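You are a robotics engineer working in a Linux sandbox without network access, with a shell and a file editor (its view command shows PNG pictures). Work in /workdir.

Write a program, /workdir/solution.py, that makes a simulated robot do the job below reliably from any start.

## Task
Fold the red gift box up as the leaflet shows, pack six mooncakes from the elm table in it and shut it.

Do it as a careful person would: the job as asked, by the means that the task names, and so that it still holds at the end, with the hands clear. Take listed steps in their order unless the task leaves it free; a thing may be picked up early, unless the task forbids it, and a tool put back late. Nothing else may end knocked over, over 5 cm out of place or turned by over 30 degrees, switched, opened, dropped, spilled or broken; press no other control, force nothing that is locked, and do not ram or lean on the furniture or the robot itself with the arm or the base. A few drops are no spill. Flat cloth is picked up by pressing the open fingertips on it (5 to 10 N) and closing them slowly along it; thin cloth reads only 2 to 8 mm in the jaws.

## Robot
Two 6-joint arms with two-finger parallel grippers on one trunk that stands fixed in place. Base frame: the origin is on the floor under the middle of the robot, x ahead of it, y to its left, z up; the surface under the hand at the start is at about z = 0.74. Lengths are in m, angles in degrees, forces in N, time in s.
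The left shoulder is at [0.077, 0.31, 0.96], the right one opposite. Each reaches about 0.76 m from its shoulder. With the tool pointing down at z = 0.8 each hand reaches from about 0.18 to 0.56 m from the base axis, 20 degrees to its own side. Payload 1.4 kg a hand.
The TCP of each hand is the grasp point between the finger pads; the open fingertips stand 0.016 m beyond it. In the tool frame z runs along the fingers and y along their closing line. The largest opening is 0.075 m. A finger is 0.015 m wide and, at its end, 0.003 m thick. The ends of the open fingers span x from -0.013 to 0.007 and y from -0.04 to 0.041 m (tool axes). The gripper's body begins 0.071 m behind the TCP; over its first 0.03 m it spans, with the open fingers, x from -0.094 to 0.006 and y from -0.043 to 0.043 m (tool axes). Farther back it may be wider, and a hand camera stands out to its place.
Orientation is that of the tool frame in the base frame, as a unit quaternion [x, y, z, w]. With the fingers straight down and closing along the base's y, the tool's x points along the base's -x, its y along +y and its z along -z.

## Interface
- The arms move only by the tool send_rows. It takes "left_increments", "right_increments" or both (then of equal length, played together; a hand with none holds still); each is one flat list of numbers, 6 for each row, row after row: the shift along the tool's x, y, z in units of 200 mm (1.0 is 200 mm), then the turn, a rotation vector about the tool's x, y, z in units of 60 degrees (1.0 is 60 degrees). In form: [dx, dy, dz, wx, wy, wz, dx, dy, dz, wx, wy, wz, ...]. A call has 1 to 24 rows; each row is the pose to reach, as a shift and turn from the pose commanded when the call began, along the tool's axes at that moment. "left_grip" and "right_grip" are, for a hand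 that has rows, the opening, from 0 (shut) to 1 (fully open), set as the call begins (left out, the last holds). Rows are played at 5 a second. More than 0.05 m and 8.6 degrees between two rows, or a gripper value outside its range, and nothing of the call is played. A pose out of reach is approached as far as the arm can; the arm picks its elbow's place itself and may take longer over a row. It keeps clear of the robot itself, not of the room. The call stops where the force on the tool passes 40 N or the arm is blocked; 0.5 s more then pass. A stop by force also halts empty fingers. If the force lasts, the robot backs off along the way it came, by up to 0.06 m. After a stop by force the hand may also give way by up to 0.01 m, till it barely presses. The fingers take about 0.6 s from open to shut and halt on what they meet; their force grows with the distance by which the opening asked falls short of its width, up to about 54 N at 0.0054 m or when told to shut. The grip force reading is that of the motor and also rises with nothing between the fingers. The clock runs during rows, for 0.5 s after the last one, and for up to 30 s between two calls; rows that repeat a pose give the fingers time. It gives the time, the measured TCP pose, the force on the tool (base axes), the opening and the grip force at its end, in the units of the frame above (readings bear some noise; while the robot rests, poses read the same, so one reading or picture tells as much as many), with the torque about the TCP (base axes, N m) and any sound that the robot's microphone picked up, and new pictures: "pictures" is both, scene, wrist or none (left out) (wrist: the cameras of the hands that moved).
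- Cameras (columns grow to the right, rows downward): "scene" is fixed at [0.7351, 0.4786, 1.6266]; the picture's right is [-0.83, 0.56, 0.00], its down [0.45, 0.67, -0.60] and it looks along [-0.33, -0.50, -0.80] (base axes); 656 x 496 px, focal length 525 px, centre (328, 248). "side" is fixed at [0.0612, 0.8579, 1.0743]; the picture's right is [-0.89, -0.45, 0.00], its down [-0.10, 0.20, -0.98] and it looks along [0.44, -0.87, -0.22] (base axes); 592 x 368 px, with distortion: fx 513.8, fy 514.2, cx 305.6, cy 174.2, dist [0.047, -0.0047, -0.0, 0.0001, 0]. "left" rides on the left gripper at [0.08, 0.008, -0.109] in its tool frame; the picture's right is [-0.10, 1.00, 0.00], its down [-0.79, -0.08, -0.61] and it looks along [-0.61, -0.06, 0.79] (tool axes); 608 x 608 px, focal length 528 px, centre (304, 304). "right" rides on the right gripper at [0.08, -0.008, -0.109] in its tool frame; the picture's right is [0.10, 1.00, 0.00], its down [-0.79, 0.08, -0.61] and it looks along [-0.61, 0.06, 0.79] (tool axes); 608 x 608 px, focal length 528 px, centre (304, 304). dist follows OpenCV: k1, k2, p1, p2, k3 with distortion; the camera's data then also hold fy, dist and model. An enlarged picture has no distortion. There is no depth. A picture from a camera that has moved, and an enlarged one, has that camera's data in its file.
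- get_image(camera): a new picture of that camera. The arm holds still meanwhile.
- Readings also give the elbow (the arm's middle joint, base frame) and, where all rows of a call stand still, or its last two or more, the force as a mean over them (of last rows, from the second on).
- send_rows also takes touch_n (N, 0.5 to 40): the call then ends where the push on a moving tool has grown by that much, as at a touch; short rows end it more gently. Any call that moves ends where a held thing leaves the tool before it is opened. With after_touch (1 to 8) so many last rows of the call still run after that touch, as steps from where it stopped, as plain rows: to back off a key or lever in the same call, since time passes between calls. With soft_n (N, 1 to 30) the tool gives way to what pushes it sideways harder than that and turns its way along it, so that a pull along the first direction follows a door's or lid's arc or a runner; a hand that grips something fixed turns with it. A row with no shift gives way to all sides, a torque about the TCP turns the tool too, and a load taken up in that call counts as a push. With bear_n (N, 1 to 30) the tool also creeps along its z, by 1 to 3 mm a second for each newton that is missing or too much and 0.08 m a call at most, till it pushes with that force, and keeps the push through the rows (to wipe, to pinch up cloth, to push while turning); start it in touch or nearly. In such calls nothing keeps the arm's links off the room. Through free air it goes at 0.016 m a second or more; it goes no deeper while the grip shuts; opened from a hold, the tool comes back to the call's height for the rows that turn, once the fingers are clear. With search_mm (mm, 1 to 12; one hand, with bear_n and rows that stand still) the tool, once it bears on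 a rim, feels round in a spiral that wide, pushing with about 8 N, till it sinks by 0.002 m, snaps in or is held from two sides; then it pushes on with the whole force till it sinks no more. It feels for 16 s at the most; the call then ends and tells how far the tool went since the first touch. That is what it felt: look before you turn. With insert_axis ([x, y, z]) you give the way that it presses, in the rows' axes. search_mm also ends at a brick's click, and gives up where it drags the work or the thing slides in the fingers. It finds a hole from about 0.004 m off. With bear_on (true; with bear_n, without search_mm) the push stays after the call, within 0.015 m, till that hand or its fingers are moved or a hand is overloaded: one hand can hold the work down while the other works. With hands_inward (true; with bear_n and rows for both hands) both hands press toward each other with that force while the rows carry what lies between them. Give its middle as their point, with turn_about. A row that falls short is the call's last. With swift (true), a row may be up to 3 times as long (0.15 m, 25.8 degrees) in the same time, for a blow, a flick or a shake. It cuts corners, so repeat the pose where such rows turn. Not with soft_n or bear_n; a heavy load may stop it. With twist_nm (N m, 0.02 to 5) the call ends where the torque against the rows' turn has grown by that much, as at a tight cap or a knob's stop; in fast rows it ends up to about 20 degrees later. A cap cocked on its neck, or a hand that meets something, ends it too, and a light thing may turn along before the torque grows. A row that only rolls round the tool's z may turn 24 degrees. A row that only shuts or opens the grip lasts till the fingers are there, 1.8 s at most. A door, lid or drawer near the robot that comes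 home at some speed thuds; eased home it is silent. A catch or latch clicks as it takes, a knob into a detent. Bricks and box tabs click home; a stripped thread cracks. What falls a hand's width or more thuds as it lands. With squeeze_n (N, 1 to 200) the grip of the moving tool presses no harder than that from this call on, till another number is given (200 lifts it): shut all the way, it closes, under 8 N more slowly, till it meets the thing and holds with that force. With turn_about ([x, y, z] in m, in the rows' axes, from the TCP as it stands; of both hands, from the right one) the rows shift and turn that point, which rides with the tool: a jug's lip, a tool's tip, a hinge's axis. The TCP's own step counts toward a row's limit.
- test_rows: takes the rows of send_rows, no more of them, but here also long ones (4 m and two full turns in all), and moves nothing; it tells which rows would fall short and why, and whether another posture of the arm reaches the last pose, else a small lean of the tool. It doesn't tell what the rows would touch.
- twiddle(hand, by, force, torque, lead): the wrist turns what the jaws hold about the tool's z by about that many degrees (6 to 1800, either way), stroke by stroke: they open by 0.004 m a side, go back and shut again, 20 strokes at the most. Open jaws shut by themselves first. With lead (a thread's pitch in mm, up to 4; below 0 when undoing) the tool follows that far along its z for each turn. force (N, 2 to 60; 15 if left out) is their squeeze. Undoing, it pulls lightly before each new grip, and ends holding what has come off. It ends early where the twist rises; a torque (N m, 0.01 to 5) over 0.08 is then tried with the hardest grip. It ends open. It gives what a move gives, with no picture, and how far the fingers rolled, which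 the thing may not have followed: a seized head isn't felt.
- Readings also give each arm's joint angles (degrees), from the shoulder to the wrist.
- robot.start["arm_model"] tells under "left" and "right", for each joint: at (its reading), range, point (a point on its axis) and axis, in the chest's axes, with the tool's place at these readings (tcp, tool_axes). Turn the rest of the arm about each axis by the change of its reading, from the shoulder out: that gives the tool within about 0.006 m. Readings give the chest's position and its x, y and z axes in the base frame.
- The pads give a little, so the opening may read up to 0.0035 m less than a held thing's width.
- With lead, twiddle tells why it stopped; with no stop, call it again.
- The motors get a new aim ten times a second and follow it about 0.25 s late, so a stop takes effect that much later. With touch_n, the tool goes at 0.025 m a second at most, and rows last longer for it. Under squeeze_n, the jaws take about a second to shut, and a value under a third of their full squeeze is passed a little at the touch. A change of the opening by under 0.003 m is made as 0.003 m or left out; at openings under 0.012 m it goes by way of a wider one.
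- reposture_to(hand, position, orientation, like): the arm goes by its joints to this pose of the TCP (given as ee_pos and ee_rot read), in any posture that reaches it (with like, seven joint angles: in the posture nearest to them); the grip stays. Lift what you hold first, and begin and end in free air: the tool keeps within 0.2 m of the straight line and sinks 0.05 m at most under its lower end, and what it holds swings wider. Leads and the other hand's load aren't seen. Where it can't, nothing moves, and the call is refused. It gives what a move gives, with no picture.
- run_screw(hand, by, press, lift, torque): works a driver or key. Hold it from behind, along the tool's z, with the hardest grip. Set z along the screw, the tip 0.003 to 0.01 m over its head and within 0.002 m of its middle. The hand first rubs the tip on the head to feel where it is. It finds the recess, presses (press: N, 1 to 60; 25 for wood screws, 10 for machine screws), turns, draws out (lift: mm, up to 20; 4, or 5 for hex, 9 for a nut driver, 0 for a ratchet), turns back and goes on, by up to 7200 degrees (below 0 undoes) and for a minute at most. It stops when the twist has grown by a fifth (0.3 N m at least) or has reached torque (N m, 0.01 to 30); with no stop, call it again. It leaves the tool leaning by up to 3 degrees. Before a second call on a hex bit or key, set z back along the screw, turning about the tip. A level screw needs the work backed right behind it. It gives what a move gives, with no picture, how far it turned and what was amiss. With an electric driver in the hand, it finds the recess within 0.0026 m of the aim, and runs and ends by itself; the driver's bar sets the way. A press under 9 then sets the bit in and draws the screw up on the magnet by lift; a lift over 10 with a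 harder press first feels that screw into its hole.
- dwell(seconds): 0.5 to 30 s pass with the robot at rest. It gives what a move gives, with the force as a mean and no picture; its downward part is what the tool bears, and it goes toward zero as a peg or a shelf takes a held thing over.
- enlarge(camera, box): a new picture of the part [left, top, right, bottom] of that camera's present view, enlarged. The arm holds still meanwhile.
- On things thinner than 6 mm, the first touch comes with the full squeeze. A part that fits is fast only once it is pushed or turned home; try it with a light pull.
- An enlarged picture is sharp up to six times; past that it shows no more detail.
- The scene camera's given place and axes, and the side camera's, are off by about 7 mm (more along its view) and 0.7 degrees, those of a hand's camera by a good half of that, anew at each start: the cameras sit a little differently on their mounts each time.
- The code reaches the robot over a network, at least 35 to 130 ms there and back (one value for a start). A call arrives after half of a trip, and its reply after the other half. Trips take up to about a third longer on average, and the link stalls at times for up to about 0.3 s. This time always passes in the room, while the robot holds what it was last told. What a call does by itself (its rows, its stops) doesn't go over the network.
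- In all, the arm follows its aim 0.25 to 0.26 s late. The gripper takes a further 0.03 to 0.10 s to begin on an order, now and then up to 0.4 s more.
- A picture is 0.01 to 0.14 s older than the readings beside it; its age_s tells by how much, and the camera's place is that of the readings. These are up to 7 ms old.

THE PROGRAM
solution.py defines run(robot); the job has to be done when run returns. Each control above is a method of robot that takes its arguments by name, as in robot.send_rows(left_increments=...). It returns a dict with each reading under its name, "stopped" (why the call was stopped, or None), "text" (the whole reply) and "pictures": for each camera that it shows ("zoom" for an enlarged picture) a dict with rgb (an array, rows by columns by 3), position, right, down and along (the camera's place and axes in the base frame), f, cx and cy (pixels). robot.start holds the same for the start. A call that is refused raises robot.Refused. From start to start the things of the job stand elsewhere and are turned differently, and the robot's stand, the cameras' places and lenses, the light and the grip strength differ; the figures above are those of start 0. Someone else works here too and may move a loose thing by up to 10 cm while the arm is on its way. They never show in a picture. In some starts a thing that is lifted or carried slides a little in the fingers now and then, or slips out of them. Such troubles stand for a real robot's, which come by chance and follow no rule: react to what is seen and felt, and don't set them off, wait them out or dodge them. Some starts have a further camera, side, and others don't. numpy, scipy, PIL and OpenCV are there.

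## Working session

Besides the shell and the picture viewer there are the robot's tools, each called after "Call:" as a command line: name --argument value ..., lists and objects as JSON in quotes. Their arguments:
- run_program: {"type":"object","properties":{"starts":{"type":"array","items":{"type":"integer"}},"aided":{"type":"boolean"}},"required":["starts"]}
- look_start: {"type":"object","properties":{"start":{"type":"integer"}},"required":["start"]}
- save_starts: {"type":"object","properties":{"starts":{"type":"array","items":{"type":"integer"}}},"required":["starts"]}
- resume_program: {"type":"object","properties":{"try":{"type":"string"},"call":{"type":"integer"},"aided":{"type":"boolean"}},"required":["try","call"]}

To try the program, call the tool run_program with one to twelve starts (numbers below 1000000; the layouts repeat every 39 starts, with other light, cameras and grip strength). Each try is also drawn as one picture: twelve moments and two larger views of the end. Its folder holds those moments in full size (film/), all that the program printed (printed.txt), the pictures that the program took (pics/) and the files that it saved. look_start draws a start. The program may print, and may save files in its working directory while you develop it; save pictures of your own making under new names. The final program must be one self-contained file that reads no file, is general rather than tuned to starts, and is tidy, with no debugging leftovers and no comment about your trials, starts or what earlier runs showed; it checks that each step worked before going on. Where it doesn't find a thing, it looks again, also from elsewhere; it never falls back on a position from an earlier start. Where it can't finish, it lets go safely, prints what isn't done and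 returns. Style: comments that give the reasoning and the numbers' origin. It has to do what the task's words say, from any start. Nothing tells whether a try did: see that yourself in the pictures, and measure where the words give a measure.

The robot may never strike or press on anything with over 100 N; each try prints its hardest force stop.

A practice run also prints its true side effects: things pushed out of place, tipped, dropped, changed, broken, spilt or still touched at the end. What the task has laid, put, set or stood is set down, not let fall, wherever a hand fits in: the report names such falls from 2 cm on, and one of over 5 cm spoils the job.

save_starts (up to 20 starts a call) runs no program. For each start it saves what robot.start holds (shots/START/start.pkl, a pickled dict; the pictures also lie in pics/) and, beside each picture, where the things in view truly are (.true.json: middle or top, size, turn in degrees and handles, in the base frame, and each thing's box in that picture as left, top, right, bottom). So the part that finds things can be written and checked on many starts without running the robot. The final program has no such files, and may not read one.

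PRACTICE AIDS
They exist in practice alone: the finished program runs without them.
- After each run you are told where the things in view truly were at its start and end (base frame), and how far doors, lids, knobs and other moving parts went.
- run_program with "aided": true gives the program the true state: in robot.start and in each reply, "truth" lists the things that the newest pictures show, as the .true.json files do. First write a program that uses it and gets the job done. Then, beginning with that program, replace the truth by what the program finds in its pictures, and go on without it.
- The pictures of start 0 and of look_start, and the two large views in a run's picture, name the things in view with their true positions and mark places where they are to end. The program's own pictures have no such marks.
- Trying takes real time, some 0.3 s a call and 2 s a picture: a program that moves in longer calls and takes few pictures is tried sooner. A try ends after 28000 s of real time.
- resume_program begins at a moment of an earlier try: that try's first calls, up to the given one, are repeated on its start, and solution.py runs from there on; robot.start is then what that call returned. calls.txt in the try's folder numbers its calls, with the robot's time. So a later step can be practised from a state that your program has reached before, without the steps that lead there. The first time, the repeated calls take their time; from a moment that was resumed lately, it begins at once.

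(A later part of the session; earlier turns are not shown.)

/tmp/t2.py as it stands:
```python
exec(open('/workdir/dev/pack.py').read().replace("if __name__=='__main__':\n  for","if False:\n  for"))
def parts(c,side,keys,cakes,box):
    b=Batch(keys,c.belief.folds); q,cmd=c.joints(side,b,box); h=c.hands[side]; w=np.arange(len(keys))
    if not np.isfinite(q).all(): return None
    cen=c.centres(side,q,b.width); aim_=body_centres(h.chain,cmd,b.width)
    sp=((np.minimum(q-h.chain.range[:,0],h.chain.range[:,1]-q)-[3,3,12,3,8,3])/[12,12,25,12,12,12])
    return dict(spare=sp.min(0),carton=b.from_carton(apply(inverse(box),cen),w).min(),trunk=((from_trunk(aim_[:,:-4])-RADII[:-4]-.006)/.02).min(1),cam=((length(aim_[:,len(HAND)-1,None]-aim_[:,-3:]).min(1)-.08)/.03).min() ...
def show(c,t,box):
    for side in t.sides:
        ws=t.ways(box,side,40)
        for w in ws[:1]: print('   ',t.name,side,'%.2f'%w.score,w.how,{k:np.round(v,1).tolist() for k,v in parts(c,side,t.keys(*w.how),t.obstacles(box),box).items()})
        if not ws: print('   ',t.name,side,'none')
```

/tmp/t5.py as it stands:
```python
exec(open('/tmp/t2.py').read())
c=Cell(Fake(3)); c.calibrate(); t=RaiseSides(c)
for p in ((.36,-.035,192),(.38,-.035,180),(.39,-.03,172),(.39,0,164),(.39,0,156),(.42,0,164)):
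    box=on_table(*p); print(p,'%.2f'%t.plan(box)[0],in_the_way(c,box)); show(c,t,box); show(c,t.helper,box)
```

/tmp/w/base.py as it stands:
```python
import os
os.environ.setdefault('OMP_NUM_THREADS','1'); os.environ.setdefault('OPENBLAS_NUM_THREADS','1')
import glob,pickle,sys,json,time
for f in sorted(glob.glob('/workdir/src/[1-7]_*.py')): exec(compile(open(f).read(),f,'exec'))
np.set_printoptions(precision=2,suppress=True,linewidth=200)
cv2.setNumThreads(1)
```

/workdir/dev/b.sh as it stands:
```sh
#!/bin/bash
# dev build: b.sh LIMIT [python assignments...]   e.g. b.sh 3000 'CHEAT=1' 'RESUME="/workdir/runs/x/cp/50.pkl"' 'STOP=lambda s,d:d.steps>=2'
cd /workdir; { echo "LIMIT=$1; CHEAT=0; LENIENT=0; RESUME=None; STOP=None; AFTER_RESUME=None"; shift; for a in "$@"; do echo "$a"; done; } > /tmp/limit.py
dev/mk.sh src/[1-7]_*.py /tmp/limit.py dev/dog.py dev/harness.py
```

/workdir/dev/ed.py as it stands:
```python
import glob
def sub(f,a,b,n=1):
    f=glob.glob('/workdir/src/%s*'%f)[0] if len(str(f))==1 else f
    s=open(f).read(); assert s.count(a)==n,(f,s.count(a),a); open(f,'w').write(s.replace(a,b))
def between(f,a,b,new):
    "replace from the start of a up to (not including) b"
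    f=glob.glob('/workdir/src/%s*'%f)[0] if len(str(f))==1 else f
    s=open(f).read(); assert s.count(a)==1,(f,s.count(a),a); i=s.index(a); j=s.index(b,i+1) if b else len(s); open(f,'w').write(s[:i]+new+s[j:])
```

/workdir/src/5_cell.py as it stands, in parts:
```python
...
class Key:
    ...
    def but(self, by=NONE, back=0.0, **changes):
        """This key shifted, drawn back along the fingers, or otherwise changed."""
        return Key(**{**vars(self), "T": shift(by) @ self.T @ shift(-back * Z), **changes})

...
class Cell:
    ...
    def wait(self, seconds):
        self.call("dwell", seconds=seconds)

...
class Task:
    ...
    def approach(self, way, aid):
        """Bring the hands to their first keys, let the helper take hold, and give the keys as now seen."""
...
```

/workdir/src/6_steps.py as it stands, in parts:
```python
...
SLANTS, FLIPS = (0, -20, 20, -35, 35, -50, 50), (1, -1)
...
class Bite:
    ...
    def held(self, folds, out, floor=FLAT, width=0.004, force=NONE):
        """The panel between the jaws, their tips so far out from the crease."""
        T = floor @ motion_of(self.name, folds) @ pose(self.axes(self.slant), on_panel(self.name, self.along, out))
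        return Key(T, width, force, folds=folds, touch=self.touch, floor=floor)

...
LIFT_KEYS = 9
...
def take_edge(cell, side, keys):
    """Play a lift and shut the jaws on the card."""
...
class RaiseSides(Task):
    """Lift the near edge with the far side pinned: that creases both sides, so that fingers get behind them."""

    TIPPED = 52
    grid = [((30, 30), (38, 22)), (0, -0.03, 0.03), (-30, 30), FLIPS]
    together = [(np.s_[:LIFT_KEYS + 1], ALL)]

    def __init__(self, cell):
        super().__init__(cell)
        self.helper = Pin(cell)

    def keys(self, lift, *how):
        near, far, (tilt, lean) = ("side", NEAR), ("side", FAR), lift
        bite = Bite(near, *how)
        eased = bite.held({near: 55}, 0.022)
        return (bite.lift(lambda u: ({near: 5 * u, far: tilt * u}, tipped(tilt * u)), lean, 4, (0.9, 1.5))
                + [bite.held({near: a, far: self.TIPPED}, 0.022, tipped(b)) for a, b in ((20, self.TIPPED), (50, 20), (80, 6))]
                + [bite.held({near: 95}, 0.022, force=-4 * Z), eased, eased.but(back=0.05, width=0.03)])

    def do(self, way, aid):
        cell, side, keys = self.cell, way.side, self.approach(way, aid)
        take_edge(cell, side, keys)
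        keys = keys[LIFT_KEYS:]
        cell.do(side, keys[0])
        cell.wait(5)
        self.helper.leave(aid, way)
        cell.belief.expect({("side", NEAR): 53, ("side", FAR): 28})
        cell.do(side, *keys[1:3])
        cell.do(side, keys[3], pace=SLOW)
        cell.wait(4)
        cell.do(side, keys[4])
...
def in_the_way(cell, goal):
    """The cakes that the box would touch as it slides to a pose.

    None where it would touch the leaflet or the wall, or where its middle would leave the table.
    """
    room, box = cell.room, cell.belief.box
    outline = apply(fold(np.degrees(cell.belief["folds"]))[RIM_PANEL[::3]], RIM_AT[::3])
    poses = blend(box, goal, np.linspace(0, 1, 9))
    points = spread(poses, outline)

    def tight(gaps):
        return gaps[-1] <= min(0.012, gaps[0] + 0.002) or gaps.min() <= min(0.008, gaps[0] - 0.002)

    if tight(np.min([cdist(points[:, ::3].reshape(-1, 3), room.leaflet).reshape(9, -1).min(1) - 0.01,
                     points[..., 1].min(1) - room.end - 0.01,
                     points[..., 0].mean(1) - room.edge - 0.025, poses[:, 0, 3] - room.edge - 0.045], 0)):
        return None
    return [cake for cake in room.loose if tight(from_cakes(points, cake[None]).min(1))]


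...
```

```bash
cd /workdir; cat > /tmp/e2.py <<'E'
exec(open('/workdir/dev/ed.py').read())
sub(6,'''    grid = [((30, 30), (38, 22)), (0, -0.03, 0.03), (-30, 30), FLIPS]
''','''    grid = [((30, 30), (38, 22)), (55, 74), (0, -0.03, 0.03), (-30, 30), FLIPS]
''')
sub(6,'''    def keys(self, lift, *how):
        near, far''','''    def keys(self, lift, release, *how):
        near, far''')
sub(6,'''bite.held({near: 55}, 0.022)
''','''bite.held({near: release}, 0.022)
''')
sub(6,'''eased, eased.but(back=0.05, width=0.03)])

    def do(self, way, aid):
        cell, side, keys = self.cell, way.side, self.approach(way, aid)
        take_edge(cell, side, keys)
        keys = keys[LIFT_KEYS:]
        cell.do(side, keys[0])
        cell.wait(5)
''','''eased, eased.but(back=0.05, width=0.03)])

    def cost(self, lift, release, *how):
        """The side is best let go where it will rest, but near the robot's beam the hand can't lie so flat."""
        return (release - 55) / 150

    def do(self, way, aid):
        cell, side, keys = self.cell, way.side, self.approach(way, aid)
        take_edge(cell, side, keys)
        keys = keys[LIFT_KEYS:]
        cell.do(side, keys[0])
        cell.wait(5)
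''')
sub(6,'room.leaflet).reshape(9, -1).min(1) - 0.01,','room.leaflet).reshape(9, -1).min(1) - 0.003,')
E
sleep 100; cat /tmp/m1.txt | cut -c1-220 | grep -v "^  [c(F]" ; python3 /tmp/e2.py; python3 /tmp/t5.py | cut -c1-330 | grep -v Pin
```

```text
== 1 box [0.494, 0.066] 203.0 edge 0.31 end -0.43 leaflet x 0.78 6 cakes
  RaiseSides              1.01 right ((30, 30), 0.03, 30, -1) 1.02 ((-0.045, 5, 150, 90), np.float64(1.01)) t=2 cpu=0.5 
  Carry                   1.04 left (('side', 1), 0, 0, 1) 1.04 None t=57 cpu=1.4 -> [0.42 0.06] 204
  MoveCake                0.86 right (18, 255) 1.03 ((18, 165), np.float64(0.88)) t=157 cpu=5.2 (array([ 0.38, -0.23]), array([ 0.39, -0.36]), 'high 0.021')
  Carry                   1.05 left (('side', 1), 0, 0, 1) 1.05 None t=174 cpu=6.4 -> [0.42 0.  ] 172
  CreaseRim               0.94 left (12, 0.018, 30, -1) 1.04 ((0.04, 30, 270, 0), np.float64(0.94)) t=291 cpu=7.3 
  RollFront               0.85 left (35, -1) 0.85 ((0.058, 42, 270, 0), np.float64(0.89)) t=345 cpu=7.6 
  LockFront               1.03 left (0, -1, 0) 1.03 None t=388 cpu=7.7 
  LiftLid                 0.75 right (14, 0, -30, 1) 0.75 ((0.02, 30, 60, 0), np.float64(0.93)) t=415 cpu=8.0 
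  Carry                   1.03 left ('front', 0, 0, -1) 1.03 None t=455 cpu=10.6 -> [0.42 0.06] 148
  Carry                   1.03 left ('front', 0, 0, -1) 1.03 None t=501 cpu=12.0 -> [0.42 0.06] 156
  Carry                   1.04 left ('front', 0, 0, -1) 1.04 None t=543 cpu=13.2 -> [0.42 0.06] 172
  flap                    0.87 right (10, 0, -20, 1) 0.87 ((0, -1, 0), np.float64(1.04)) t=556 cpu=13.4 
  MoveCake                1.02 right (30, 195) 1.02 ((30, 165), np.float64(1.05)) t=690 cpu=29.9 (array([ 0.66, -0.29]), array([ 0.54, -0.28]), 'high 0.020')
  ShutLid                 0.32 left (35, -1) 0.90 ((0, 1), np.float64(1.04)) t=728 cpu=35.6 
  PressLid                1.04 left (0, 240) 1.04 None t=778 cpu=35.8 
   RaiseSides Carry sN sF beN MoveCake Carry beF feN feF CreaseRim RollFront LockFront LiftLid Carry wF:0.4 Carry wN Carry flap c1 c2 c3 c4 c5 MoveCake c6 ShutLid:0.3 PressLid
   sim 794 s, 337 calls, 129 pics, cpu 36
== 22 box [0.468, 0.003] 204.0 edge 0.27 end -0.43 leaflet x 0.72 6 cakes
  RaiseSides              0.63 right ((30, 30), 0.03, 30, -1) 0.63 ((-0.045, 5, 150, 90), np.float64(0.97)) t=2 cpu=0.5 
  MoveCake                0.85 right (18, 75) 1.04 ((18, 165), np.float64(0.86)) t=147 cpu=6.7 (array([ 0.39, -0.29]), array([ 0.41, -0.36]), 'high 0.020')
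  Carry                   1.05 right (('side', 1), 0, 0, -1) 1.05 None t=166 cpu=8.3 -> [0.42 0.  ] 180
  CreaseRim               0.94 left (12, 0.018, 30, -1) 1.03 ((0.04, 30, 270, 0), np.float64(0.94)) t=277 cpu=9.2 
  RollFront               0.65 left (20, -1) 0.92 ((0.058, 42, 270, 0), np.float64(0.9)) t=331 cpu=9.5 
  LockFront               1.04 left (0, -1, 0) 1.04 None t=374 cpu=9.6 
  LiftLid                 0.79 right (14, 0, -30, 1) 1.02 ((0.02, 30, 60, 0), np.float64(0.94)) t=401 cpu=9.9 
  Carry                   1.03 left ('front', 0, 0, -1) 1.03 None t=440 cpu=12.8 -> [0.42 0.06] 148
  Carry                   1.03 left ('front', 0, 0, -1) 1.03 None t=486 cpu=14.4 -> [0.42 0.06] 156
  Carry                   1.04 left ('front', 0, 0, -1) 1.04 None t=529 cpu=15.9 -> [0.42 0.06] 172
  flap                    0.87 right (10, 0, -20, 1) 0.87 ((0, -1, 0), np.float64(1.04)) t=541 cpu=16.1 
  ShutLid                 0.32 left (35, -1) 0.90 ((0, 1), np.float64(1.04)) t=699 cpu=34.1 
  PressLid                1.04 left (0, 240) 1.04 None t=749 cpu=34.2 
   RaiseSides sN sF beN MoveCake Carry beF feN feF CreaseRim RollFront LockFront LiftLid Carry wF Carry wN Carry flap c1 c2 c3 c4 c5 c6 ShutLid:0.3 PressLid
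   sim 765 s, 321 calls, 122 pics, cpu 34
== 27 box [0.49, 0.047] 194.0 edge 0.26 end -0.43 leaflet x 0.67 6 cakes
  RaiseSides              0.92 right ((30, 30), 0.03, 30, -1) 1.02 ((-0.045, 35, 90, 0), np.float64(0.92)) t=2 cpu=0.4 
  Carry                   1.04 right (('side', 1), 0, 0, -1) 1.04 None t=50 cpu=1.5 -> [0.45 0.03] 204
  MoveCake                1.03 right (18, 90) 1.03 ((18, 150), np.float64(1.05)) t=152 cpu=5.5 (array([ 0.35, -0.18]), array([ 0.55, -0.3 ]), 'high 0.021')
  Carry                   1.04 left (('side', 1), 0, 0, 1) 1.04 None t=171 cpu=7.1 -> [0.42 0.03] 172
  CreaseRim               0.93 left (12, 0.018, 30, -1) 1.03 ((0.04, 30, 270, 0), np.float64(0.93)) t=284 cpu=8.1 
  RollFront               0.85 left (35, -1) 0.85 ((0.058, 42, 270, 0), np.float64(0.89)) t=336 cpu=8.4 
  LockFront               1.04 left (0, -1, 0) 1.04 None t=380 cpu=8.6 
  LiftLid                 0.83 right (14, -0.04, -30, 1) 1.02 ((0.02, 30, 90, 0), np.float64(0.92)) t=407 cpu=8.8 
  Carry                   1.03 left ('front', 0, 0, -1) 1.03 None t=446 cpu=12.3 -> [0.42 0.06] 148
  Carry                   1.03 left ('front', 0, 0, -1) 1.03 None t=492 cpu=14.4 -> [0.42 0.06] 156
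  Carry                   1.04 left ('front', 0, 0, -1) 1.04 None t=536 cpu=16.0 -> [0.42 0.06] 172
  flap                    0.87 right (10, 0, -20, 1) 0.87 ((0, -1, 0), np.float64(1.04)) t=549 cpu=16.2 
  ShutLid                 0.32 left (35, -1) 0.90 ((0, 1), np.float64(1.04)) t=711 cpu=36.6 
  PressLid                1.04 left (0, 240) 1.04 None t=761 cpu=36.7 
   RaiseSides Carry sN sF beN MoveCake Carry beF feN feF CreaseRim RollFront LockFront LiftLid Carry wF Carry wN Carry flap c1 c2 c3 c4 c5 c6 ShutLid:0.3 PressLid
   sim 777 s, 328 calls, 126 pics, cpu 37
box [0.36, -0.035] 192.0 edge 0.15 end -0.54 leaflet x 0.52 6 cakes
(0.36, -0.035, 192) 0.30 []
    RaiseSides left 0.59 ((38, 22), 74, -0.03, -30, 1) {'spare': [8.5, 4.9, 1.6, 2.3, 5.4, 7.3], 'carton': 2.5, 'trunk': [1.2, 1.0, 2.2, 2.6, 1.5, 2.2, 3.2, 5.2, 4.7, 7.5, 2.2, 2.4, 2.7, 1.2, 0.7], 'cam': 4.8, 'cakes': 7.7, 'room': 10.1}
    RaiseSides right 0.21 ((38, 22), 74, -0.03, 30, -1) {'spare': [9.5, 5.9, 0.3, 4.5, 4.2, 4.1], 'carton': 2.5, 'trunk': [0.7, 0.6, 1.8, 2.3, 2.2, 2.4, 4.1, 4.4, 4.5, 7.0, 2.9, 3.1, 3.5, 0.7, 1.9], 'cam': 4.3, 'cakes': 7.3, 'room': 7.9}
(0.38, -0.035, 180) 0.90 []
    RaiseSides left 0.90 ((38, 22), 74, -0.03, -30, 1) {'spare': [8.7, 5.3, 1.4, 2.8, 4.9, 6.2], 'carton': 2.5, 'trunk': [1.7, 1.6, 3.2, 3.3, 3.2, 3.1, 4.3, 6.1, 5.7, 8.3, 3.1, 3.3, 3.8, 1.8, 1.8], 'cam': 5.3, 'cakes': 6.3, 'room': 10.2}
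    RaiseSides right 0.69 ((30, 30), 74, 0.03, 30, -1) {'spare': [9.1, 6.2, 0.8, 3.6, 4.7, 5.7], 'carton': 2.6, 'trunk': [1.7, 1.6, 2.7, 3.2, 2.1, 2.6, 3.3, 3.9, 3.3, 7.6, 3.0, 3.3, 3.5, 0.8, 1.8], 'cam': 5.0, 'cakes': 7.1, 'room': 10.1}
(0.39, -0.03, 172) 0.89 None
    RaiseSides left 0.90 ((30, 30), 74, -0.03, -30, 1) {'spare': [8.9, 5.6, 1.2, 3.2, 4.6, 5.4], 'carton': 2.5, 'trunk': [1.9, 1.8, 3.4, 3.5, 3.5, 3.2, 4.0, 4.5, 4.3, 8.3, 3.6, 3.9, 4.3, 2.0, 2.5], 'cam': 5.7, 'cakes': 5.2, 'room': 10.3}
    RaiseSides right 0.89 ((30, 30), 74, 0.03, 30, -1) {'spare': [8.9, 5.8, 1.0, 3.2, 4.9, 6.3], 'carton': 2.6, 'trunk': [2.5, 2.4, 3.5, 4.0, 2.4, 2.8, 3.7, 4.2, 3.5, 7.8, 3.5, 3.5, 3.8, 1.1, 2.1], 'cam': 5.1, 'cakes': 5.2, 'room': 9.6}
(0.39, 0, 164) 0.86 None
    RaiseSides left 0.86 ((38, 22), 74, -0.03, -30, 1) {'spare': [9.1, 6.3, 1.0, 3.8, 4.3, 4.5], 'carton': 2.5, 'trunk': [1.4, 1.2, 2.9, 2.9, 3.3, 3.2, 5.0, 6.9, 6.5, 8.0, 3.7, 3.8, 4.2, 1.9, 2.6], 'cam': 5.8, 'cakes': 3.8, 'room': 10.3}
    RaiseSides right 0.90 ((30, 30), 74, 0.03, 30, -1) {'spare': [8.6, 5.1, 1.5, 2.4, 4.9, 7.2], 'carton': 2.6, 'trunk': [3.0, 2.4, 3.6, 3.8, 2.5, 2.9, 3.4, 4.0, 3.6, 8.3, 3.3, 3.6, 3.8, 1.3, 1.8], 'cam': 4.9, 'cakes': 2.6, 'room': 9.2}
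(0.39, 0, 156) 0.83 None
    RaiseSides left 0.83 ((38, 22), 74, 0, -30, 1) {'spare': [9.5, 6.8, 0.9, 4.1, 4.1, 3.2], 'carton': 3.5, 'trunk': [1.7, 1.5, 3.1, 3.2, 3.9, 3.8, 5.4, 6.9, 6.8, 7.9, 4.2, 4.4, 4.8, 2.5, 3.3], 'cam': 6.0, 'cakes': 3.2, 'room': 9.6}
    RaiseSides right 0.90 ((38, 22), 74, 0.03, 30, -1) {'spare': [8.9, 4.7, 1.8, 2.0, 5.3, 7.8], 'carton': 2.6, 'trunk': [3.7, 2.3, 3.5, 3.7, 2.2, 3.2, 3.8, 5.6, 5.1, 7.9, 2.9, 3.1, 3.3, 1.6, 1.2], 'cam': 4.7, 'cakes': 2.4, 'room': 8.6}
(0.42, 0, 164) 0.89 None
    RaiseSides left 0.90 ((38, 22), 74, -0.03, -30, 1) {'spare': [9.4, 6.1, 1.2, 3.7, 4.3, 4.3], 'carton': 2.5, 'trunk': [2.9, 2.7, 4.4, 4.5, 4.8, 4.7, 6.2, 7.3, 7.4, 8.3, 4.9, 5.2, 5.7, 3.3, 4.0], 'cam': 6.2, 'cakes': 3.6, 'room': 9.0}
    RaiseSides right 0.91 ((30, 30), 74, 0.03, 30, -1) {'spare': [9.0, 4.8, 1.7, 2.2, 5.1, 7.0], 'carton': 2.6, 'trunk': [4.5, 3.8, 5.1, 5.2, 3.7, 4.0, 4.6, 4.9, 4.2, 8.6, 4.5, 4.7, 5.1, 2.4, 3.2], 'cam': 4.9, 'cakes': 2.9, 'room': 7.9}
```

```bash
cd /workdir; (timeout 300 python3 dev/mock.py 3 34 > /tmp/m2.txt 2>&1 &) ; timeout 300 python3 dev/mock.py 4 7; sleep 5; cat /tmp/m2.txt; dev/b.sh 5000 'CHEAT=1' 'LENIENT=1'; python3 -c "import ast;ast.parse(open('/workdir/solution.py').read())"; cat dev/dog.py; free -m
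```

```text
== 4 box [0.331, -0.004] 210.0 edge 0.17 end -0.52 leaflet x 0.53 6 cakes
   Drag:0.3 RaiseSides Carry sN Carry sF beN beF feN feF CreaseRim Carry RollFront LockFront LiftLid Carry wF Carry wN flap c1 c2 c3 c4 c5 c6 Carry ShutLid:0.4 PressLid
   sim 801 s, 335 calls, 131 pics, cpu 38
== 7 box [0.37, -0.085] 154.0 edge 0.20 end -0.58 leaflet x 0.61 6 cakes
   RaiseSides sN Carry sF MoveCake Carry beN beF Carry feN feF CreaseRim RollFront LockFront Carry LiftLid Carry wF:0.4 Carry wN flap c1 c2 c3 c4 c5 c6 ShutLid:0.3 PressLid
   sim 793 s, 333 calls, 130 pics, cpu 40
== 3 box [0.36, -0.035] 192.0 edge 0.15 end -0.54 leaflet x 0.52 6 cakes
   Drag RaiseSides sN sF Carry beN beF feN feF CreaseRim RollFront LockFront LiftLid Carry wF:0.4 Carry wN flap c1 c2 c3 c4 c5 c6 Carry ShutLid:0.4 PressLid
   sim 765 s, 317 calls, 123 pics, cpu 37
== 34 box [0.401, 0.068] 192.0 edge 0.18 end -0.48 leaflet x 0.55 6 cakes
   RaiseSides sN sF beN Carry beF Carry feN feF CreaseRim RollFront LockFront LiftLid Carry wF:0.4 Carry wN Carry flap c1 c2 c3 c4 c5 MoveCake c6 ShutLid:0.3 PressLid
   sim 794 s, 330 calls, 126 pics, cpu 35
import threading as _th, time as _tm, os as _os, sys as _sys, faulthandler as _fh
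def _dog(limit):
    t0=_tm.time()
    while True:
        _tm.sleep(5)
        if _tm.time()-t0>limit or _tm.process_time()>max(120,limit/6):
            with open('dog.txt','w') as f: _fh.dump_traceback(f)
            _os._exit(1)
_th.Thread(target=_dog,args=(LIMIT,),daemon=True).start()
               total        used        free      shared  buff/cache   available
Mem:            3984         343        3391          13         472        3640
Swap:              0           0           0
```

Call:
run_program --starts '[40,42,73,51,66,43,75,47,54,60]' --aided true

```text
start 40: the program ran to its end; ended at 1014 s after 595 calls; force stops 0; side effects: mooncake on the floor; picture: runs/095_start40/film.png
truly, at the start (base frame, m): red gift box middle [0.494, 0.066, 0.741], turned -157.0 degrees; mooncake middle [0.676, 0.338, 0.753], turned -5.0 degrees; red gift box inside top [0.495, 0.065, 0.743], turned -157.0 degrees; mooncake middle [0.532, 0.292, 0.753], turned -56.0 degrees; mooncake middle [0.38, 0.31, 0.753], turned -88.0 degrees; mooncake middle [0.54, -0.277, 0.753], turned -25.0 degrees; mooncake middle [0.661, -0.288, 0.753], turned 48.0 degrees; mooncake middle [0.375, -0.226, 0.753], turned -69.0 degrees; red gift box right back ear middle [0.423, -0.066, 0.741], turned to 0.0 degrees (shut 90.0, open 0.0); red gift box right lid wing middle [0.467, -0.148, 0.741], turned to 0.0 degrees (shut 90.0, open 0.0); red gift box right side middle [0.386, 0.021, 0.741], turned to 0.0 degrees (shut 90.0, open 0.0); green lead middle [0.443, 0.495, 0.742]; red gift box right front ear middle [0.349, 0.11, 0.741], turned to 0.0 degrees (shut 90.0, open 0.0); red gift box back wall middle [0.531, -0.021, 0.741], turned to -0.0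 degrees (shut 90.0, open 0.0); wide green plug middle [0.422, 0.609, 0.744], turned -107.0 degrees; red gift box lid middle [0.565, -0.104, 0.741], turned to 0.0 degrees (shut 90.0, open 0.0)
truly, at the end (base frame, m): red gift box middle [0.427, 0.057, 0.741], turned 171.0 degrees; mooncake middle [-0.915, 0.393, 0.024], turned -42.0 degrees; red gift box inside top [0.427, 0.056, 0.743], turned 171.0 degrees; mooncake middle [0.482, 0.011, 0.756], turned -101.0 degrees; mooncake middle [0.491, 0.071, 0.756], turned 136.0 degrees; mooncake middle [0.424, 0.02, 0.756], turned -7.0 degrees; mooncake middle [0.434, 0.08, 0.756], turned 77.0 degrees; mooncake middle [0.364, 0.029, 0.756], turned -16.0 degrees; red gift box lid flap middle [0.391, -0.179, 0.821], turned to 70.7 degrees (shut 90.0, open 0.0); red gift box right lid wing middle [0.308, -0.101, 0.792], turned to 85.1 degrees (shut 90.0, open 0.0); red gift box lid middle [0.4, -0.118, 0.777], turned to 12.3 degrees (shut 90.0, open 0.0); red gift box left lid wing middle [0.493, -0.129, 0.792], turned to 85.9 degrees (shut 90.0, open 0.0); red gift box right back ear middle [0.343, -0.003, 0.762], turned to 86.3 degrees (shut 90.0, open 0.0); red gift box right front ear middle [0.367, 0.138, 0.763], turned to 89.5 degrees (shut 90.0, open 0.0); red gift box back wall middle [0.413, -0.036, 0.746], turned to 11.3 degrees (shut 90.0, open 0.0); red gift box wall top middle [0.438, 0.128, 0.783], turned to 81.6 degrees (shut 90.0, open 0.0)
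truly, parts that move: red gift box right back ear turns from 90 (shut) to 0 (open) degrees: 0 at the start, -21.8 to 145.6 on the way, 86.3 at the end; red gift box right lid wing turns from 90 (shut) to 0 (open) degrees: 0 at the start, 0 to 143.5 on the way, 85.1 at the end; red gift box right side turns from 90 (shut) to 0 (open) degrees: 0 at the start, 0 to 145.4 on the way, 88.7 at the end; red gift box right front ear turns from 90 (shut) to 0 (open) degrees: 0 at the start, -21.4 to 146.6 on the way, 89.5 at the end; red gift box back wall turns from 90 (shut) to 0 (open) degrees: -0 at the start, -0.5 to 67.6 on the way, 11.3 at the end; red gift box lid turns from 90 (shut) to 0 (open) degrees: 0 at the start, -0.4 to 30.7 on the way, 12.3 at the end; red gift box inner wall turns from 90 (shut) to 0 (open) degrees: 0 at the start, 0 to 110.5 on the way, 97.3 at the end; red gift box wall top turns from 90 (shut) to 0 (open) degrees: -0 at the start, -0.2 to 107.8 on the way, 81.6 at the end
RaiseSides: row 12 (row 12: the arm would meet the other arm; short by 0.01 m and 1.0 degrees)
cake 5: the left jaws don't hold what they should
cake 6: no way is free
cake 6: no way is free
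cake 6: no way is free
cake 6: no way is free
cake 6: no way is free
Not done: cake 6 doesn't work out.

start 42: the program ran to its end; ended at 1065 s after 535 calls; force stops 0; side effects: none; picture: runs/095_start42/film.png
truly, at the start (base frame, m): red gift box middle [0.36, -0.035, 0.741], turned -168.0 degrees; mooncake middle [0.397, -0.413, 0.753], turned 9.0 degrees; red gift box inside top [0.361, -0.036, 0.743], turned -168.0 degrees; mooncake middle [0.271, -0.362, 0.753], turned -62.0 degrees; mooncake middle [0.478, -0.385, 0.753], turned 19.0 degrees; mooncake middle [0.269, 0.192, 0.753], turned -98.0 degrees; mooncake middle [0.347, 0.198, 0.753], turned -50.0 degrees; mooncake middle [0.532, 0.181, 0.753], turned -4.0 degrees; red gift box wall top middle [0.336, 0.081, 0.741], turned to -0.0 degrees (shut 90.0, open 0.0); red gift box front wall middle [0.341, 0.058, 0.741], turned to -0.0 degrees (shut 90.0, open 0.0); red gift box inner wall middle [0.331, 0.104, 0.741], turned to 0.0 degrees (shut 90.0, open 0.0); red gift box right front ear middle [0.226, 0.036, 0.741], turned to 0.0 degrees (shut 90.0, open 0.0); red gift box left front ear middle [0.455, 0.084, 0.741], turned to 0.0 degrees (shut 90.0, open 0.0); red gift box right side middle [0.246, -0.059, 0.741], turned to 0.0 degrees (shut 90.0, open 0.0); red gift box left side middle [0.475, -0.011, 0.741], turned to 0.0 degrees (shut 90.0, open 0.0); red gift box right back ear middle [0.265, -0.151, 0.741], turned to 0.0 degrees (shut 90.0, open 0.0)
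truly, at the end (base frame, m): red gift box middle [0.442, 0.135, 0.741], turned 177.0 degrees; mooncake middle [0.503, 0.093, 0.756], turned -28.0 degrees; red gift box inside top [0.442, 0.133, 0.743], turned 177.0 degrees; mooncake middle [0.507, 0.145, 0.756], turned -18.0 degrees; mooncake middle [0.446, 0.099, 0.756], turned -165.0 degrees; mooncake middle [0.442, 0.155, 0.756], turned 79.0 degrees; mooncake middle [0.388, 0.105, 0.756], turned 152.0 degrees; mooncake middle [0.389, 0.158, 0.756], turned 145.0 degrees; red gift box right front ear middle [0.374, 0.209, 0.762], turned to 89.5 degrees (shut 90.0, open 0.0); red gift box wall top middle [0.445, 0.206, 0.782], turned to 91.8 degrees (shut 90.0, open 0.0); red gift box right side middle [0.345, 0.139, 0.762], turned to 89.2 degrees (shut 90.0, open 0.0); red gift box front wall middle [0.445, 0.209, 0.762], turned to 89.3 degrees (shut 90.0, open 0.0); red gift box inner wall middle [0.445, 0.202, 0.762], turned to 87.2 degrees (shut 90.0, open 0.0); green lead middle [0.293, 0.395, 0.742]; yellow lead middle [0.373, 0.395, 0.742]; red gift box lid flap middle [0.431, -0.114, 0.798], turned to 68.4 degrees (shut 90.0, open 0.0)
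truly, parts that move: red gift box wall top turns from 90 (shut) to 0 (open) degrees: -0 at the start, -0.1 to 108.4 on the way, 91.8 at the end; red gift box front wall turns from 90 (shut) to 0 (open) degrees: -0 at the start, -4.9 to 90.6 on the way, 89.3 at the end; red gift box inner wall turns from 90 (shut) to 0 (open) degrees: 0 at the start, -0.2 to 110.4 on the way, 87.2 at the end; red gift box right front ear turns from 90 (shut) to 0 (open) degrees: 0 at the start, -19.7 to 147.1 on the way, 89.5 at the end; red gift box left front ear turns from 90 (shut) to 0 (open) degrees: 0 at the start, -35.8 to 145.1 on the way, 89.5 at the end; red gift box right side turns from 90 (shut) to 0 (open) degrees: 0 at the start, 0 to 144.7 on the way, 89.2 at the end; red gift box left side turns from 90 (shut) to 0 (open) degrees: 0 at the start, 0 to 149.9 on the way, 89.2 at the end; red gift box right back ear turns from 90 (shut) to 0 (open) degrees: 0 at the start, -20.1 to 146.6 on the way, 86.9 at the end
cake 2: the left jaws don't hold what they should
ShutLid: the box isn't where it was
ShutLid: the box isn't where it was
ShutLid: the box isn't where it was
Not done: ShutLid doesn't work out.

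start 73: the program ran to its end; ended at 1007 s after 609 calls; force stops 0; side effects: none; picture: runs/095_start73/film.png
truly, at the start (base frame, m): red gift box middle [0.401, 0.068, 0.741], turned -168.0 degrees; mooncake middle [0.46, 0.279, 0.753], turned -19.0 degrees; red gift box inside top [0.402, 0.067, 0.743], turned -168.0 degrees; mooncake middle [0.474, -0.276, 0.753], turned 43.0 degrees; mooncake middle [0.21, 0.232, 0.753], turned -90.0 degrees; mooncake middle [0.333, -0.344, 0.753], turned -46.0 degrees; mooncake middle [0.338, 0.311, 0.753], turned -25.0 degrees; mooncake middle [0.231, -0.184, 0.753], turned -44.0 degrees; red gift box right back ear middle [0.306, -0.047, 0.741], turned to 0.0 degrees (shut 90.0, open 0.0); red gift box right lid wing middle [0.334, -0.137, 0.741], turned to 0.0 degrees (shut 90.0, open 0.0); red gift box back wall middle [0.42, -0.025, 0.741], turned to -0.0 degrees (shut 90.0, open 0.0); red gift box lid middle [0.438, -0.112, 0.741], turned to 0.0 degrees (shut 90.0, open 0.0); red gift box right side middle [0.287, 0.045, 0.741], turned to 0.0 degrees (shut 90.0, open 0.0); green lead middle [0.293, 0.445, 0.742]; wide green plug middle [0.272, 0.559, 0.744], turned -107.0 degrees; small green plug middle [0.314, 0.557, 0.744], turned 88.0 degrees
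truly, at the end (base frame, m): red gift box middle [0.483, 0.062, 0.741], turned 171.0 degrees; mooncake middle [0.543, 0.014, 0.756], turned -132.0 degrees; red gift box inside top [0.482, 0.06, 0.743], turned 171.0 degrees; mooncake middle [0.544, 0.072, 0.756], turned 132.0 degrees; mooncake middle [0.477, 0.025, 0.756], turned 65.0 degrees; mooncake middle [0.488, 0.08, 0.756], turned 82.0 degrees; mooncake middle [0.422, 0.033, 0.756], turned -112.0 degrees; mooncake middle [0.192, -0.229, 0.753], turned -44.0 degrees; green lead middle [0.293, 0.445, 0.742]; yellow lead middle [0.373, 0.445, 0.742]; wide green plug middle [0.272, 0.559, 0.744], turned -107.0 degrees; small green plug middle [0.314, 0.557, 0.744], turned 88.0 degrees; red gift box lid flap middle [0.445, -0.173, 0.824], turned to 70.1 degrees (shut 90.0, open 0.0); red gift box right front ear middle [0.424, 0.143, 0.763], turned to 89.5 degrees (shut 90.0, open 0.0); wide yellow plug middle [0.352, 0.559, 0.744], turned -21.0 degrees; red gift box right lid wing middle [0.363, -0.094, 0.794], turned to 85.3 degrees (shut 90.0, open 0.0)
truly, parts that move: red gift box right back ear turns from 90 (shut) to 0 (open) degrees: 0 at the start, -20 to 146.3 on the way, 86 at the end; red gift box right lid wing turns from 90 (shut) to 0 (open) degrees: 0 at the start, 0 to 143.8 on the way, 85.3 at the end; red gift box back wall turns from 90 (shut) to 0 (open) degrees: -0 at the start, -0.9 to 68.8 on the way, 11.2 at the end; red gift box lid turns from 90 (shut) to 0 (open) degrees: 0 at the start, -0.1 to 34.8 on the way, 13.8 at the end; red gift box right side turns from 90 (shut) to 0 (open) degrees: 0 at the start, 0 to 144.7 on the way, 88.6 at the end; red gift box right front ear turns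 from 90 (shut) to 0 (open) degrees: 0 at the start, -19.6 to 146.4 on the way, 89.5 at the end; red gift box inner wall turns from 90 (shut) to 0 (open) degrees: 0 at the start, -0.1 to 100.1 on the way, 97.5 at the end; red gift box wall top turns from 90 (shut) to 0 (open) degrees: -0 at the start, -0.1 to 114.5 on the way, 81.4 at the end
RollFront: stopped in row 4 (right hand): the arm was blocked; the commanded pose is now the measured one
RollFront: stopped in row 4 (right hand): the arm was blocked (hand on something outside); the commanded pose is now the measured one
RollFront: stopped in row 4 (right hand): the arm was blocked (hand on something outside); the commanded pose is now the measured one
cake 6: no way is free
cake 6: no way is free
cake 6: no way is free
cake 6: no way is free
cake 6: no way is free
Not done: cake 6 doesn't work out.

start 51: the program ran to its end; ended at 1416 s after 770 calls; force stops 0; side effects: none; picture: runs/095_start51/film.png
truly, at the start (base frame, m): red gift box middle [0.515, 0.106, 0.741], turned 152.0 degrees; mooncake middle [0.483, 0.341, 0.753], turned -86.0 degrees; red gift box inside top [0.514, 0.104, 0.743], turned 152.0 degrees; mooncake middle [0.75, -0.204, 0.753], turned 56.0 degrees; mooncake middle [0.445, -0.264, 0.753], turned -95.0 degrees; mooncake middle [0.589, 0.342, 0.753], turned -48.0 degrees; mooncake middle [0.553, -0.258, 0.753], turned 5.0 degrees; mooncake middle [0.675, 0.338, 0.753], turned -13.0 degrees; red gift box lid flap middle [0.387, -0.131, 0.741], turned to 0.0 degrees (shut 90.0, open 0.0); red gift box right lid wing middle [0.331, -0.008, 0.741], turned to 0.0 degrees (shut 90.0, open 0.0); red gift box lid middle [0.427, -0.057, 0.741], turned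 to -0.0 degrees (shut 90.0, open 0.0); red gift box right back ear middle [0.367, 0.078, 0.741], turned to 0.0 degrees (shut 90.0, open 0.0); red gift box back wall middle [0.47, 0.022, 0.741], turned to -0.0 degrees (shut 90.0, open 0.0); red gift box left lid wing middle [0.52, -0.11, 0.741], turned to 0.0 degrees (shut 90.0, open 0.0); red gift box left back ear middle [0.573, -0.033, 0.741], turned to 0.0 degrees (shut 90.0, open 0.0); red gift box right side middle [0.411, 0.161, 0.741], turned to 0.0 degrees (shut 90.0, open 0.0)
truly, at the end (base frame, m): red gift box middle [0.443, 0.148, 0.741], turned 173.0 degrees; mooncake middle [0.497, 0.104, 0.756], turned -93.0 degrees; red gift box inside top [0.443, 0.147, 0.743], turned 173.0 degrees; mooncake middle [0.501, 0.159, 0.756], turned 170.0 degrees; mooncake middle [0.441, 0.111, 0.756], turned -26.0 degrees; mooncake middle [0.446, 0.169, 0.756], turned 63.0 degrees; mooncake middle [0.384, 0.12, 0.756], turned -45.0 degrees; mooncake middle [0.39, 0.178, 0.756], turned 58.0 degrees; red gift box right lid wing middle [0.35, 0.155, 0.764], turned to 87.3 degrees (shut 90.0, open 0.0); red gift box right side middle [0.347, 0.161, 0.762], turned to 89.6 degrees (shut 90.0, open 0.0); red gift box right front ear middle [0.382, 0.228, 0.762], turned to 89.5 degrees (shut 90.0, open 0.0); red gift box wall top middle [0.452, 0.219, 0.783], turned to 87.4 degrees (shut 90.0, open 0.0); red gift box lid middle [0.442, 0.142, 0.779], turned to 95.2 degrees (shut 90.0, open 0.0); red gift box right back ear middle [0.361, 0.087, 0.762], turned to 90.1 degrees (shut 90.0, open 0.0); red gift box inner wall middle [0.452, 0.215, 0.763], turned to 91.6 degrees (shut 90.0, open 0.0); red gift box front wall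 middle [0.453, 0.222, 0.762], turned to 89.3 degrees (shut 90.0, open 0.0)
truly, parts that move: red gift box lid flap turns from 90 (shut) to 0 (open) degrees: 0 at the start, 0 to 124.9 on the way, 84.4 at the end; red gift box right lid wing turns from 90 (shut) to 0 (open) degrees: 0 at the start, 0 to 143.5 on the way, 87.3 at the end; red gift box lid turns from 90 (shut) to 0 (open) degrees: -0 at the start, -0.1 to 95.2 on the way, 95.2 at the end; red gift box right back ear turns from 90 (shut) to 0 (open) degrees: 0 at the start, -19.2 to 146.8 on the way, 90.1 at the end; red gift box back wall turns from 90 (shut) to 0 (open) degrees: -0 at the start, -4.9 to 91.1 on the way, 86.2 at the end; red gift box left lid wing turns from 90 (shut) to 0 (open) degrees: 0 at the start, 0 to 144.4 on the way, 87.3 at the end; red gift box left back ear turns from 90 (shut) to 0 (open) degrees: 0 at the start, -27.6 to 148.7 on the way, 89.2 at the end; red gift box right side turns from 90 (shut) to 0 (open) degrees: 0 at the start, 0 to 144.4 on the way, 89.6 at the end
RaiseSides: stopped in row 19 (right hand): the arm was blocked (hand on something outside); the commanded pose is now the measured one
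RollFront: stopped in row 5 (right hand): the arm was blocked (hand on something outside); the commanded pose is now the measured one
LockFront: the tabs haven't clicked
LockFront: the tabs haven't clicked
('wing', 1): row 1 (row 1: the arm would meet the other arm; short by 0.008 m and 0.0 degrees)
cake 5: a cake isn't where it was
ShutLid: row 1 (row 1: the arm would meet the other arm; short by 0.039 m and 5.0 degrees)
ShutLid: the box isn't where it was
ShutLid: the box isn't where it was
ShutLid: the box isn't where it was

start 66: the program ran to its end; ended at 987 s after 519 calls; force stops 0; side effects: none; picture: runs/095_start66/film.png
truly, at the start (base frame, m): red gift box middle [0.49, 0.047, 0.741], turned -166.0 degrees; mooncake middle [0.34, 0.286, 0.753], turned -81.0 degrees; red gift box inside top [0.49, 0.046, 0.743], turned -166.0 degrees; mooncake middle [0.476, 0.287, 0.753], turned -33.0 degrees; mooncake middle [0.387, -0.301, 0.753], turned -11.0 degrees; mooncake middle [0.347, -0.185, 0.753], turned -45.0 degrees; mooncake middle [0.618, 0.299, 0.753], turned -9.0 degrees; mooncake middle [0.497, -0.364, 0.753], turned 58.0 degrees; wide green plug middle [0.372, 0.559, 0.744], turned -107.0 degrees; small green plug middle [0.414, 0.557, 0.744], turned 88.0 degrees; green lead middle [0.393, 0.445, 0.742]; wide yellow plug middle [0.452, 0.559, 0.744], turned -21.0 degrees; small yellow plug middle [0.494, 0.557, 0.744], turned 83.0 degrees; yellow lead middle [0.473, 0.445, 0.742]; red gift box right back ear middle [0.4, -0.073, 0.741], turned to 0.0 degrees (shut 90.0, open 0.0); red gift box right lid wing middle [0.432, -0.161, 0.741], turned to 0.0 degrees (shut 90.0, open 0.0)
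truly, at the end (base frame, m): red gift box middle [0.421, 0.063, 0.741], turned 173.0 degrees; mooncake middle [0.364, 0.036, 0.756], turned 31.0 degrees; red gift box inside top [0.42, 0.062, 0.743], turned 173.0 degrees; mooncake middle [0.476, 0.02, 0.756], turned -137.0 degrees; mooncake middle [0.484, 0.074, 0.756], turned -67.0 degrees; mooncake middle [0.423, 0.024, 0.756], turned -169.0 degrees; mooncake middle [0.423, 0.084, 0.756], turned 92.0 degrees; mooncake middle [0.366, 0.092, 0.756], turned 96.0 degrees; red gift box right front ear middle [0.359, 0.143, 0.762], turned to 89.5 degrees (shut 90.0, open 0.0); red gift box wall top middle [0.43, 0.134, 0.783], turned to 88.1 degrees (shut 90.0, open 0.0); red gift box right side middle [0.325, 0.075, 0.762], turned to 89.6 degrees (shut 90.0, open 0.0); red gift box right lid wing middle [0.328, 0.071, 0.764], turned to 87.3 degrees (shut 90.0, open 0.0); red gift box front wall middle [0.43, 0.137, 0.762], turned to 89.3 degrees (shut 90.0, open 0.0); red gift box inner wall middle [0.429, 0.13, 0.763], turned to 90.9 degrees (shut 90.0, open 0.0); red gift box lid flap middle [0.429, 0.126, 0.76], turned to 85.7 degrees (shut 90.0, open 0.0); red gift box lid middle [0.42, 0.057, 0.779], turned to 94.2 degrees (shut 90.0, open 0.0)
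truly, parts that move: red gift box right back ear turns from 90 (shut) to 0 (open) degrees: 0 at the start, -19.2 to 144.9 on the way, 89.2 at the end; red gift box right lid wing turns from 90 (shut) to 0 (open) degrees: 0 at the start, 0 to 143.3 on the way, 87.3 at the end; red gift box right front ear turns from 90 (shut) to 0 (open) degrees: 0 at the start, -18.7 to 146.5 on the way, 89.5 at the end; red gift box inner wall turns from 90 (shut) to 0 (open) degrees: 0 at the start, 0 to 110.7 on the way, 90.9 at the end; red gift box wall top turns from 90 (shut) to 0 (open) degrees: -0 at the start, -0.1 to 110.1 on the way, 88.1 at the end; red gift box front wall turns from 90 (shut) to 0 (open) degrees: -0 at the start, -0.4 to 90.7 on the way, 89.3 at the end; red gift box right side turns from 90 (shut) to 0 (open) degrees: 0 at the start, 0 to 144.4 on the way, 89.6 at the end; red gift box left front ear turns from 90 (shut) to 0 (open) degrees: 0 at the start, -27.9 to 146.4 on the way, 89.5 at the end
LockFront: the tabs haven't clicked
ShutLid: the box isn't where it was

start 43: the program ran to its end; ended at 1115 s after 610 calls; force stops 0; side effects: none; picture: runs/095_start43/film.png
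truly, at the start (base frame, m): red gift box middle [0.331, -0.004, 0.741], turned -150.0 degrees; mooncake middle [0.464, 0.241, 0.753], turned 18.0 degrees; red gift box inside top [0.332, -0.005, 0.743], turned -150.0 degrees; mooncake middle [0.394, -0.388, 0.753], turned -14.0 degrees; mooncake middle [0.318, 0.231, 0.753], turned -89.0 degrees; mooncake middle [0.323, -0.401, 0.753], turned -1.0 degrees; mooncake middle [0.256, -0.248, 0.753], turned -44.0 degrees; mooncake middle [0.386, 0.26, 0.753], turned -10.0 degrees; red gift box front wall middle [0.284, 0.079, 0.741], turned to -0.0 degrees (shut 90.0, open 0.0); red gift box right lid wing middle [0.332, -0.219, 0.741], turned to 0.0 degrees (shut 90.0, open 0.0); red gift box wall top middle [0.272, 0.099, 0.741], turned to -0.0 degrees (shut 90.0, open 0.0); red gift box inner wall middle [0.261, 0.12, 0.741], turned to 0.0 degrees (shut 90.0, open 0.0); red gift box lid middle [0.423, -0.163, 0.741], turned to 0.0 degrees (shut 90.0, open 0.0); red gift box left front ear middle [0.385, 0.138, 0.741], turned to 0.0 degrees (shut 90.0, open 0.0); red gift box right back ear middle [0.277, -0.143, 0.741], turned to 0.0 degrees (shut 90.0, open 0.0); red gift box back wall middle [0.379, -0.086, 0.741], turned to -0.0 degrees (shut 90.0, open 0.0)
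truly, at the end (base frame, m): red gift box middle [0.433, 0.075, 0.741], turned -170.0 degrees; mooncake middle [0.497, 0.081, 0.756], turned -40.0 degrees; red gift box inside top [0.433, 0.074, 0.743], turned -170.0 degrees; mooncake middle [0.486, 0.127, 0.756], turned -131.0 degrees; mooncake middle [0.45, 0.072, 0.756], turned 10.0 degrees; mooncake middle [0.44, 0.118, 0.756], turned 12.0 degrees; mooncake middle [0.38, 0.06, 0.756], turned 64.0 degrees; mooncake middle [0.371, 0.107, 0.756], turned 69.0 degrees; red gift box right lid wing middle [0.363, -0.063, 0.838], turned to 84.9 degrees (shut 90.0, open 0.0); red gift box lid flap middle [0.461, -0.081, 0.904], turned to 59.0 degrees (shut 90.0, open 0.0); red gift box wall top middle [0.421, 0.145, 0.782], turned to 91.2 degrees (shut 90.0, open 0.0); green lead middle [0.293, 0.395, 0.742]; red gift box front wall middle [0.42, 0.149, 0.762], turned to 89.3 degrees (shut 90.0, open 0.0); red gift box inner wall middle [0.422, 0.142, 0.762], turned to 87.8 degrees (shut 90.0, open 0.0); yellow lead middle [0.373, 0.395, 0.742]; red gift box right side middle [0.338, 0.059, 0.762], turned to 89.1 degrees (shut 90.0, open 0.0)
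truly, parts that move: red gift box front wall turns from 90 (shut) to 0 (open) degrees: -0 at the start, -0.8 to 90.9 on the way, 89.3 at the end; red gift box right lid wing turns from 90 (shut) to 0 (open) degrees: 0 at the start, 0 to 143.4 on the way, 84.9 at the end; red gift box wall top turns from 90 (shut) to 0 (open) degrees: -0 at the start, -0 to 112.3 on the way, 91.2 at the end; red gift box inner wall turns from 90 (shut) to 0 (open) degrees: 0 at the start, -0.1 to 110.4 on the way, 87.8 at the end; red gift box lid turns from 90 (shut) to 0 (open) degrees: 0 at the start, -0.2 to 50.3 on the way, 25.6 at the end; red gift box left front ear turns from 90 (shut) to 0 (open) degrees: 0 at the start, -35.1 to 137.8 on the way, 89.5 at the end; red gift box right back ear turns from 90 (shut) to 0 (open) degrees: 0 at the start, -22.1 to 146.4 on the way, 86.9 at the end; red gift box back wall turns from 90 (shut) to 0 (open) degrees: -0 at the start, -0.9 to 91 on the way, 38.8 at the end
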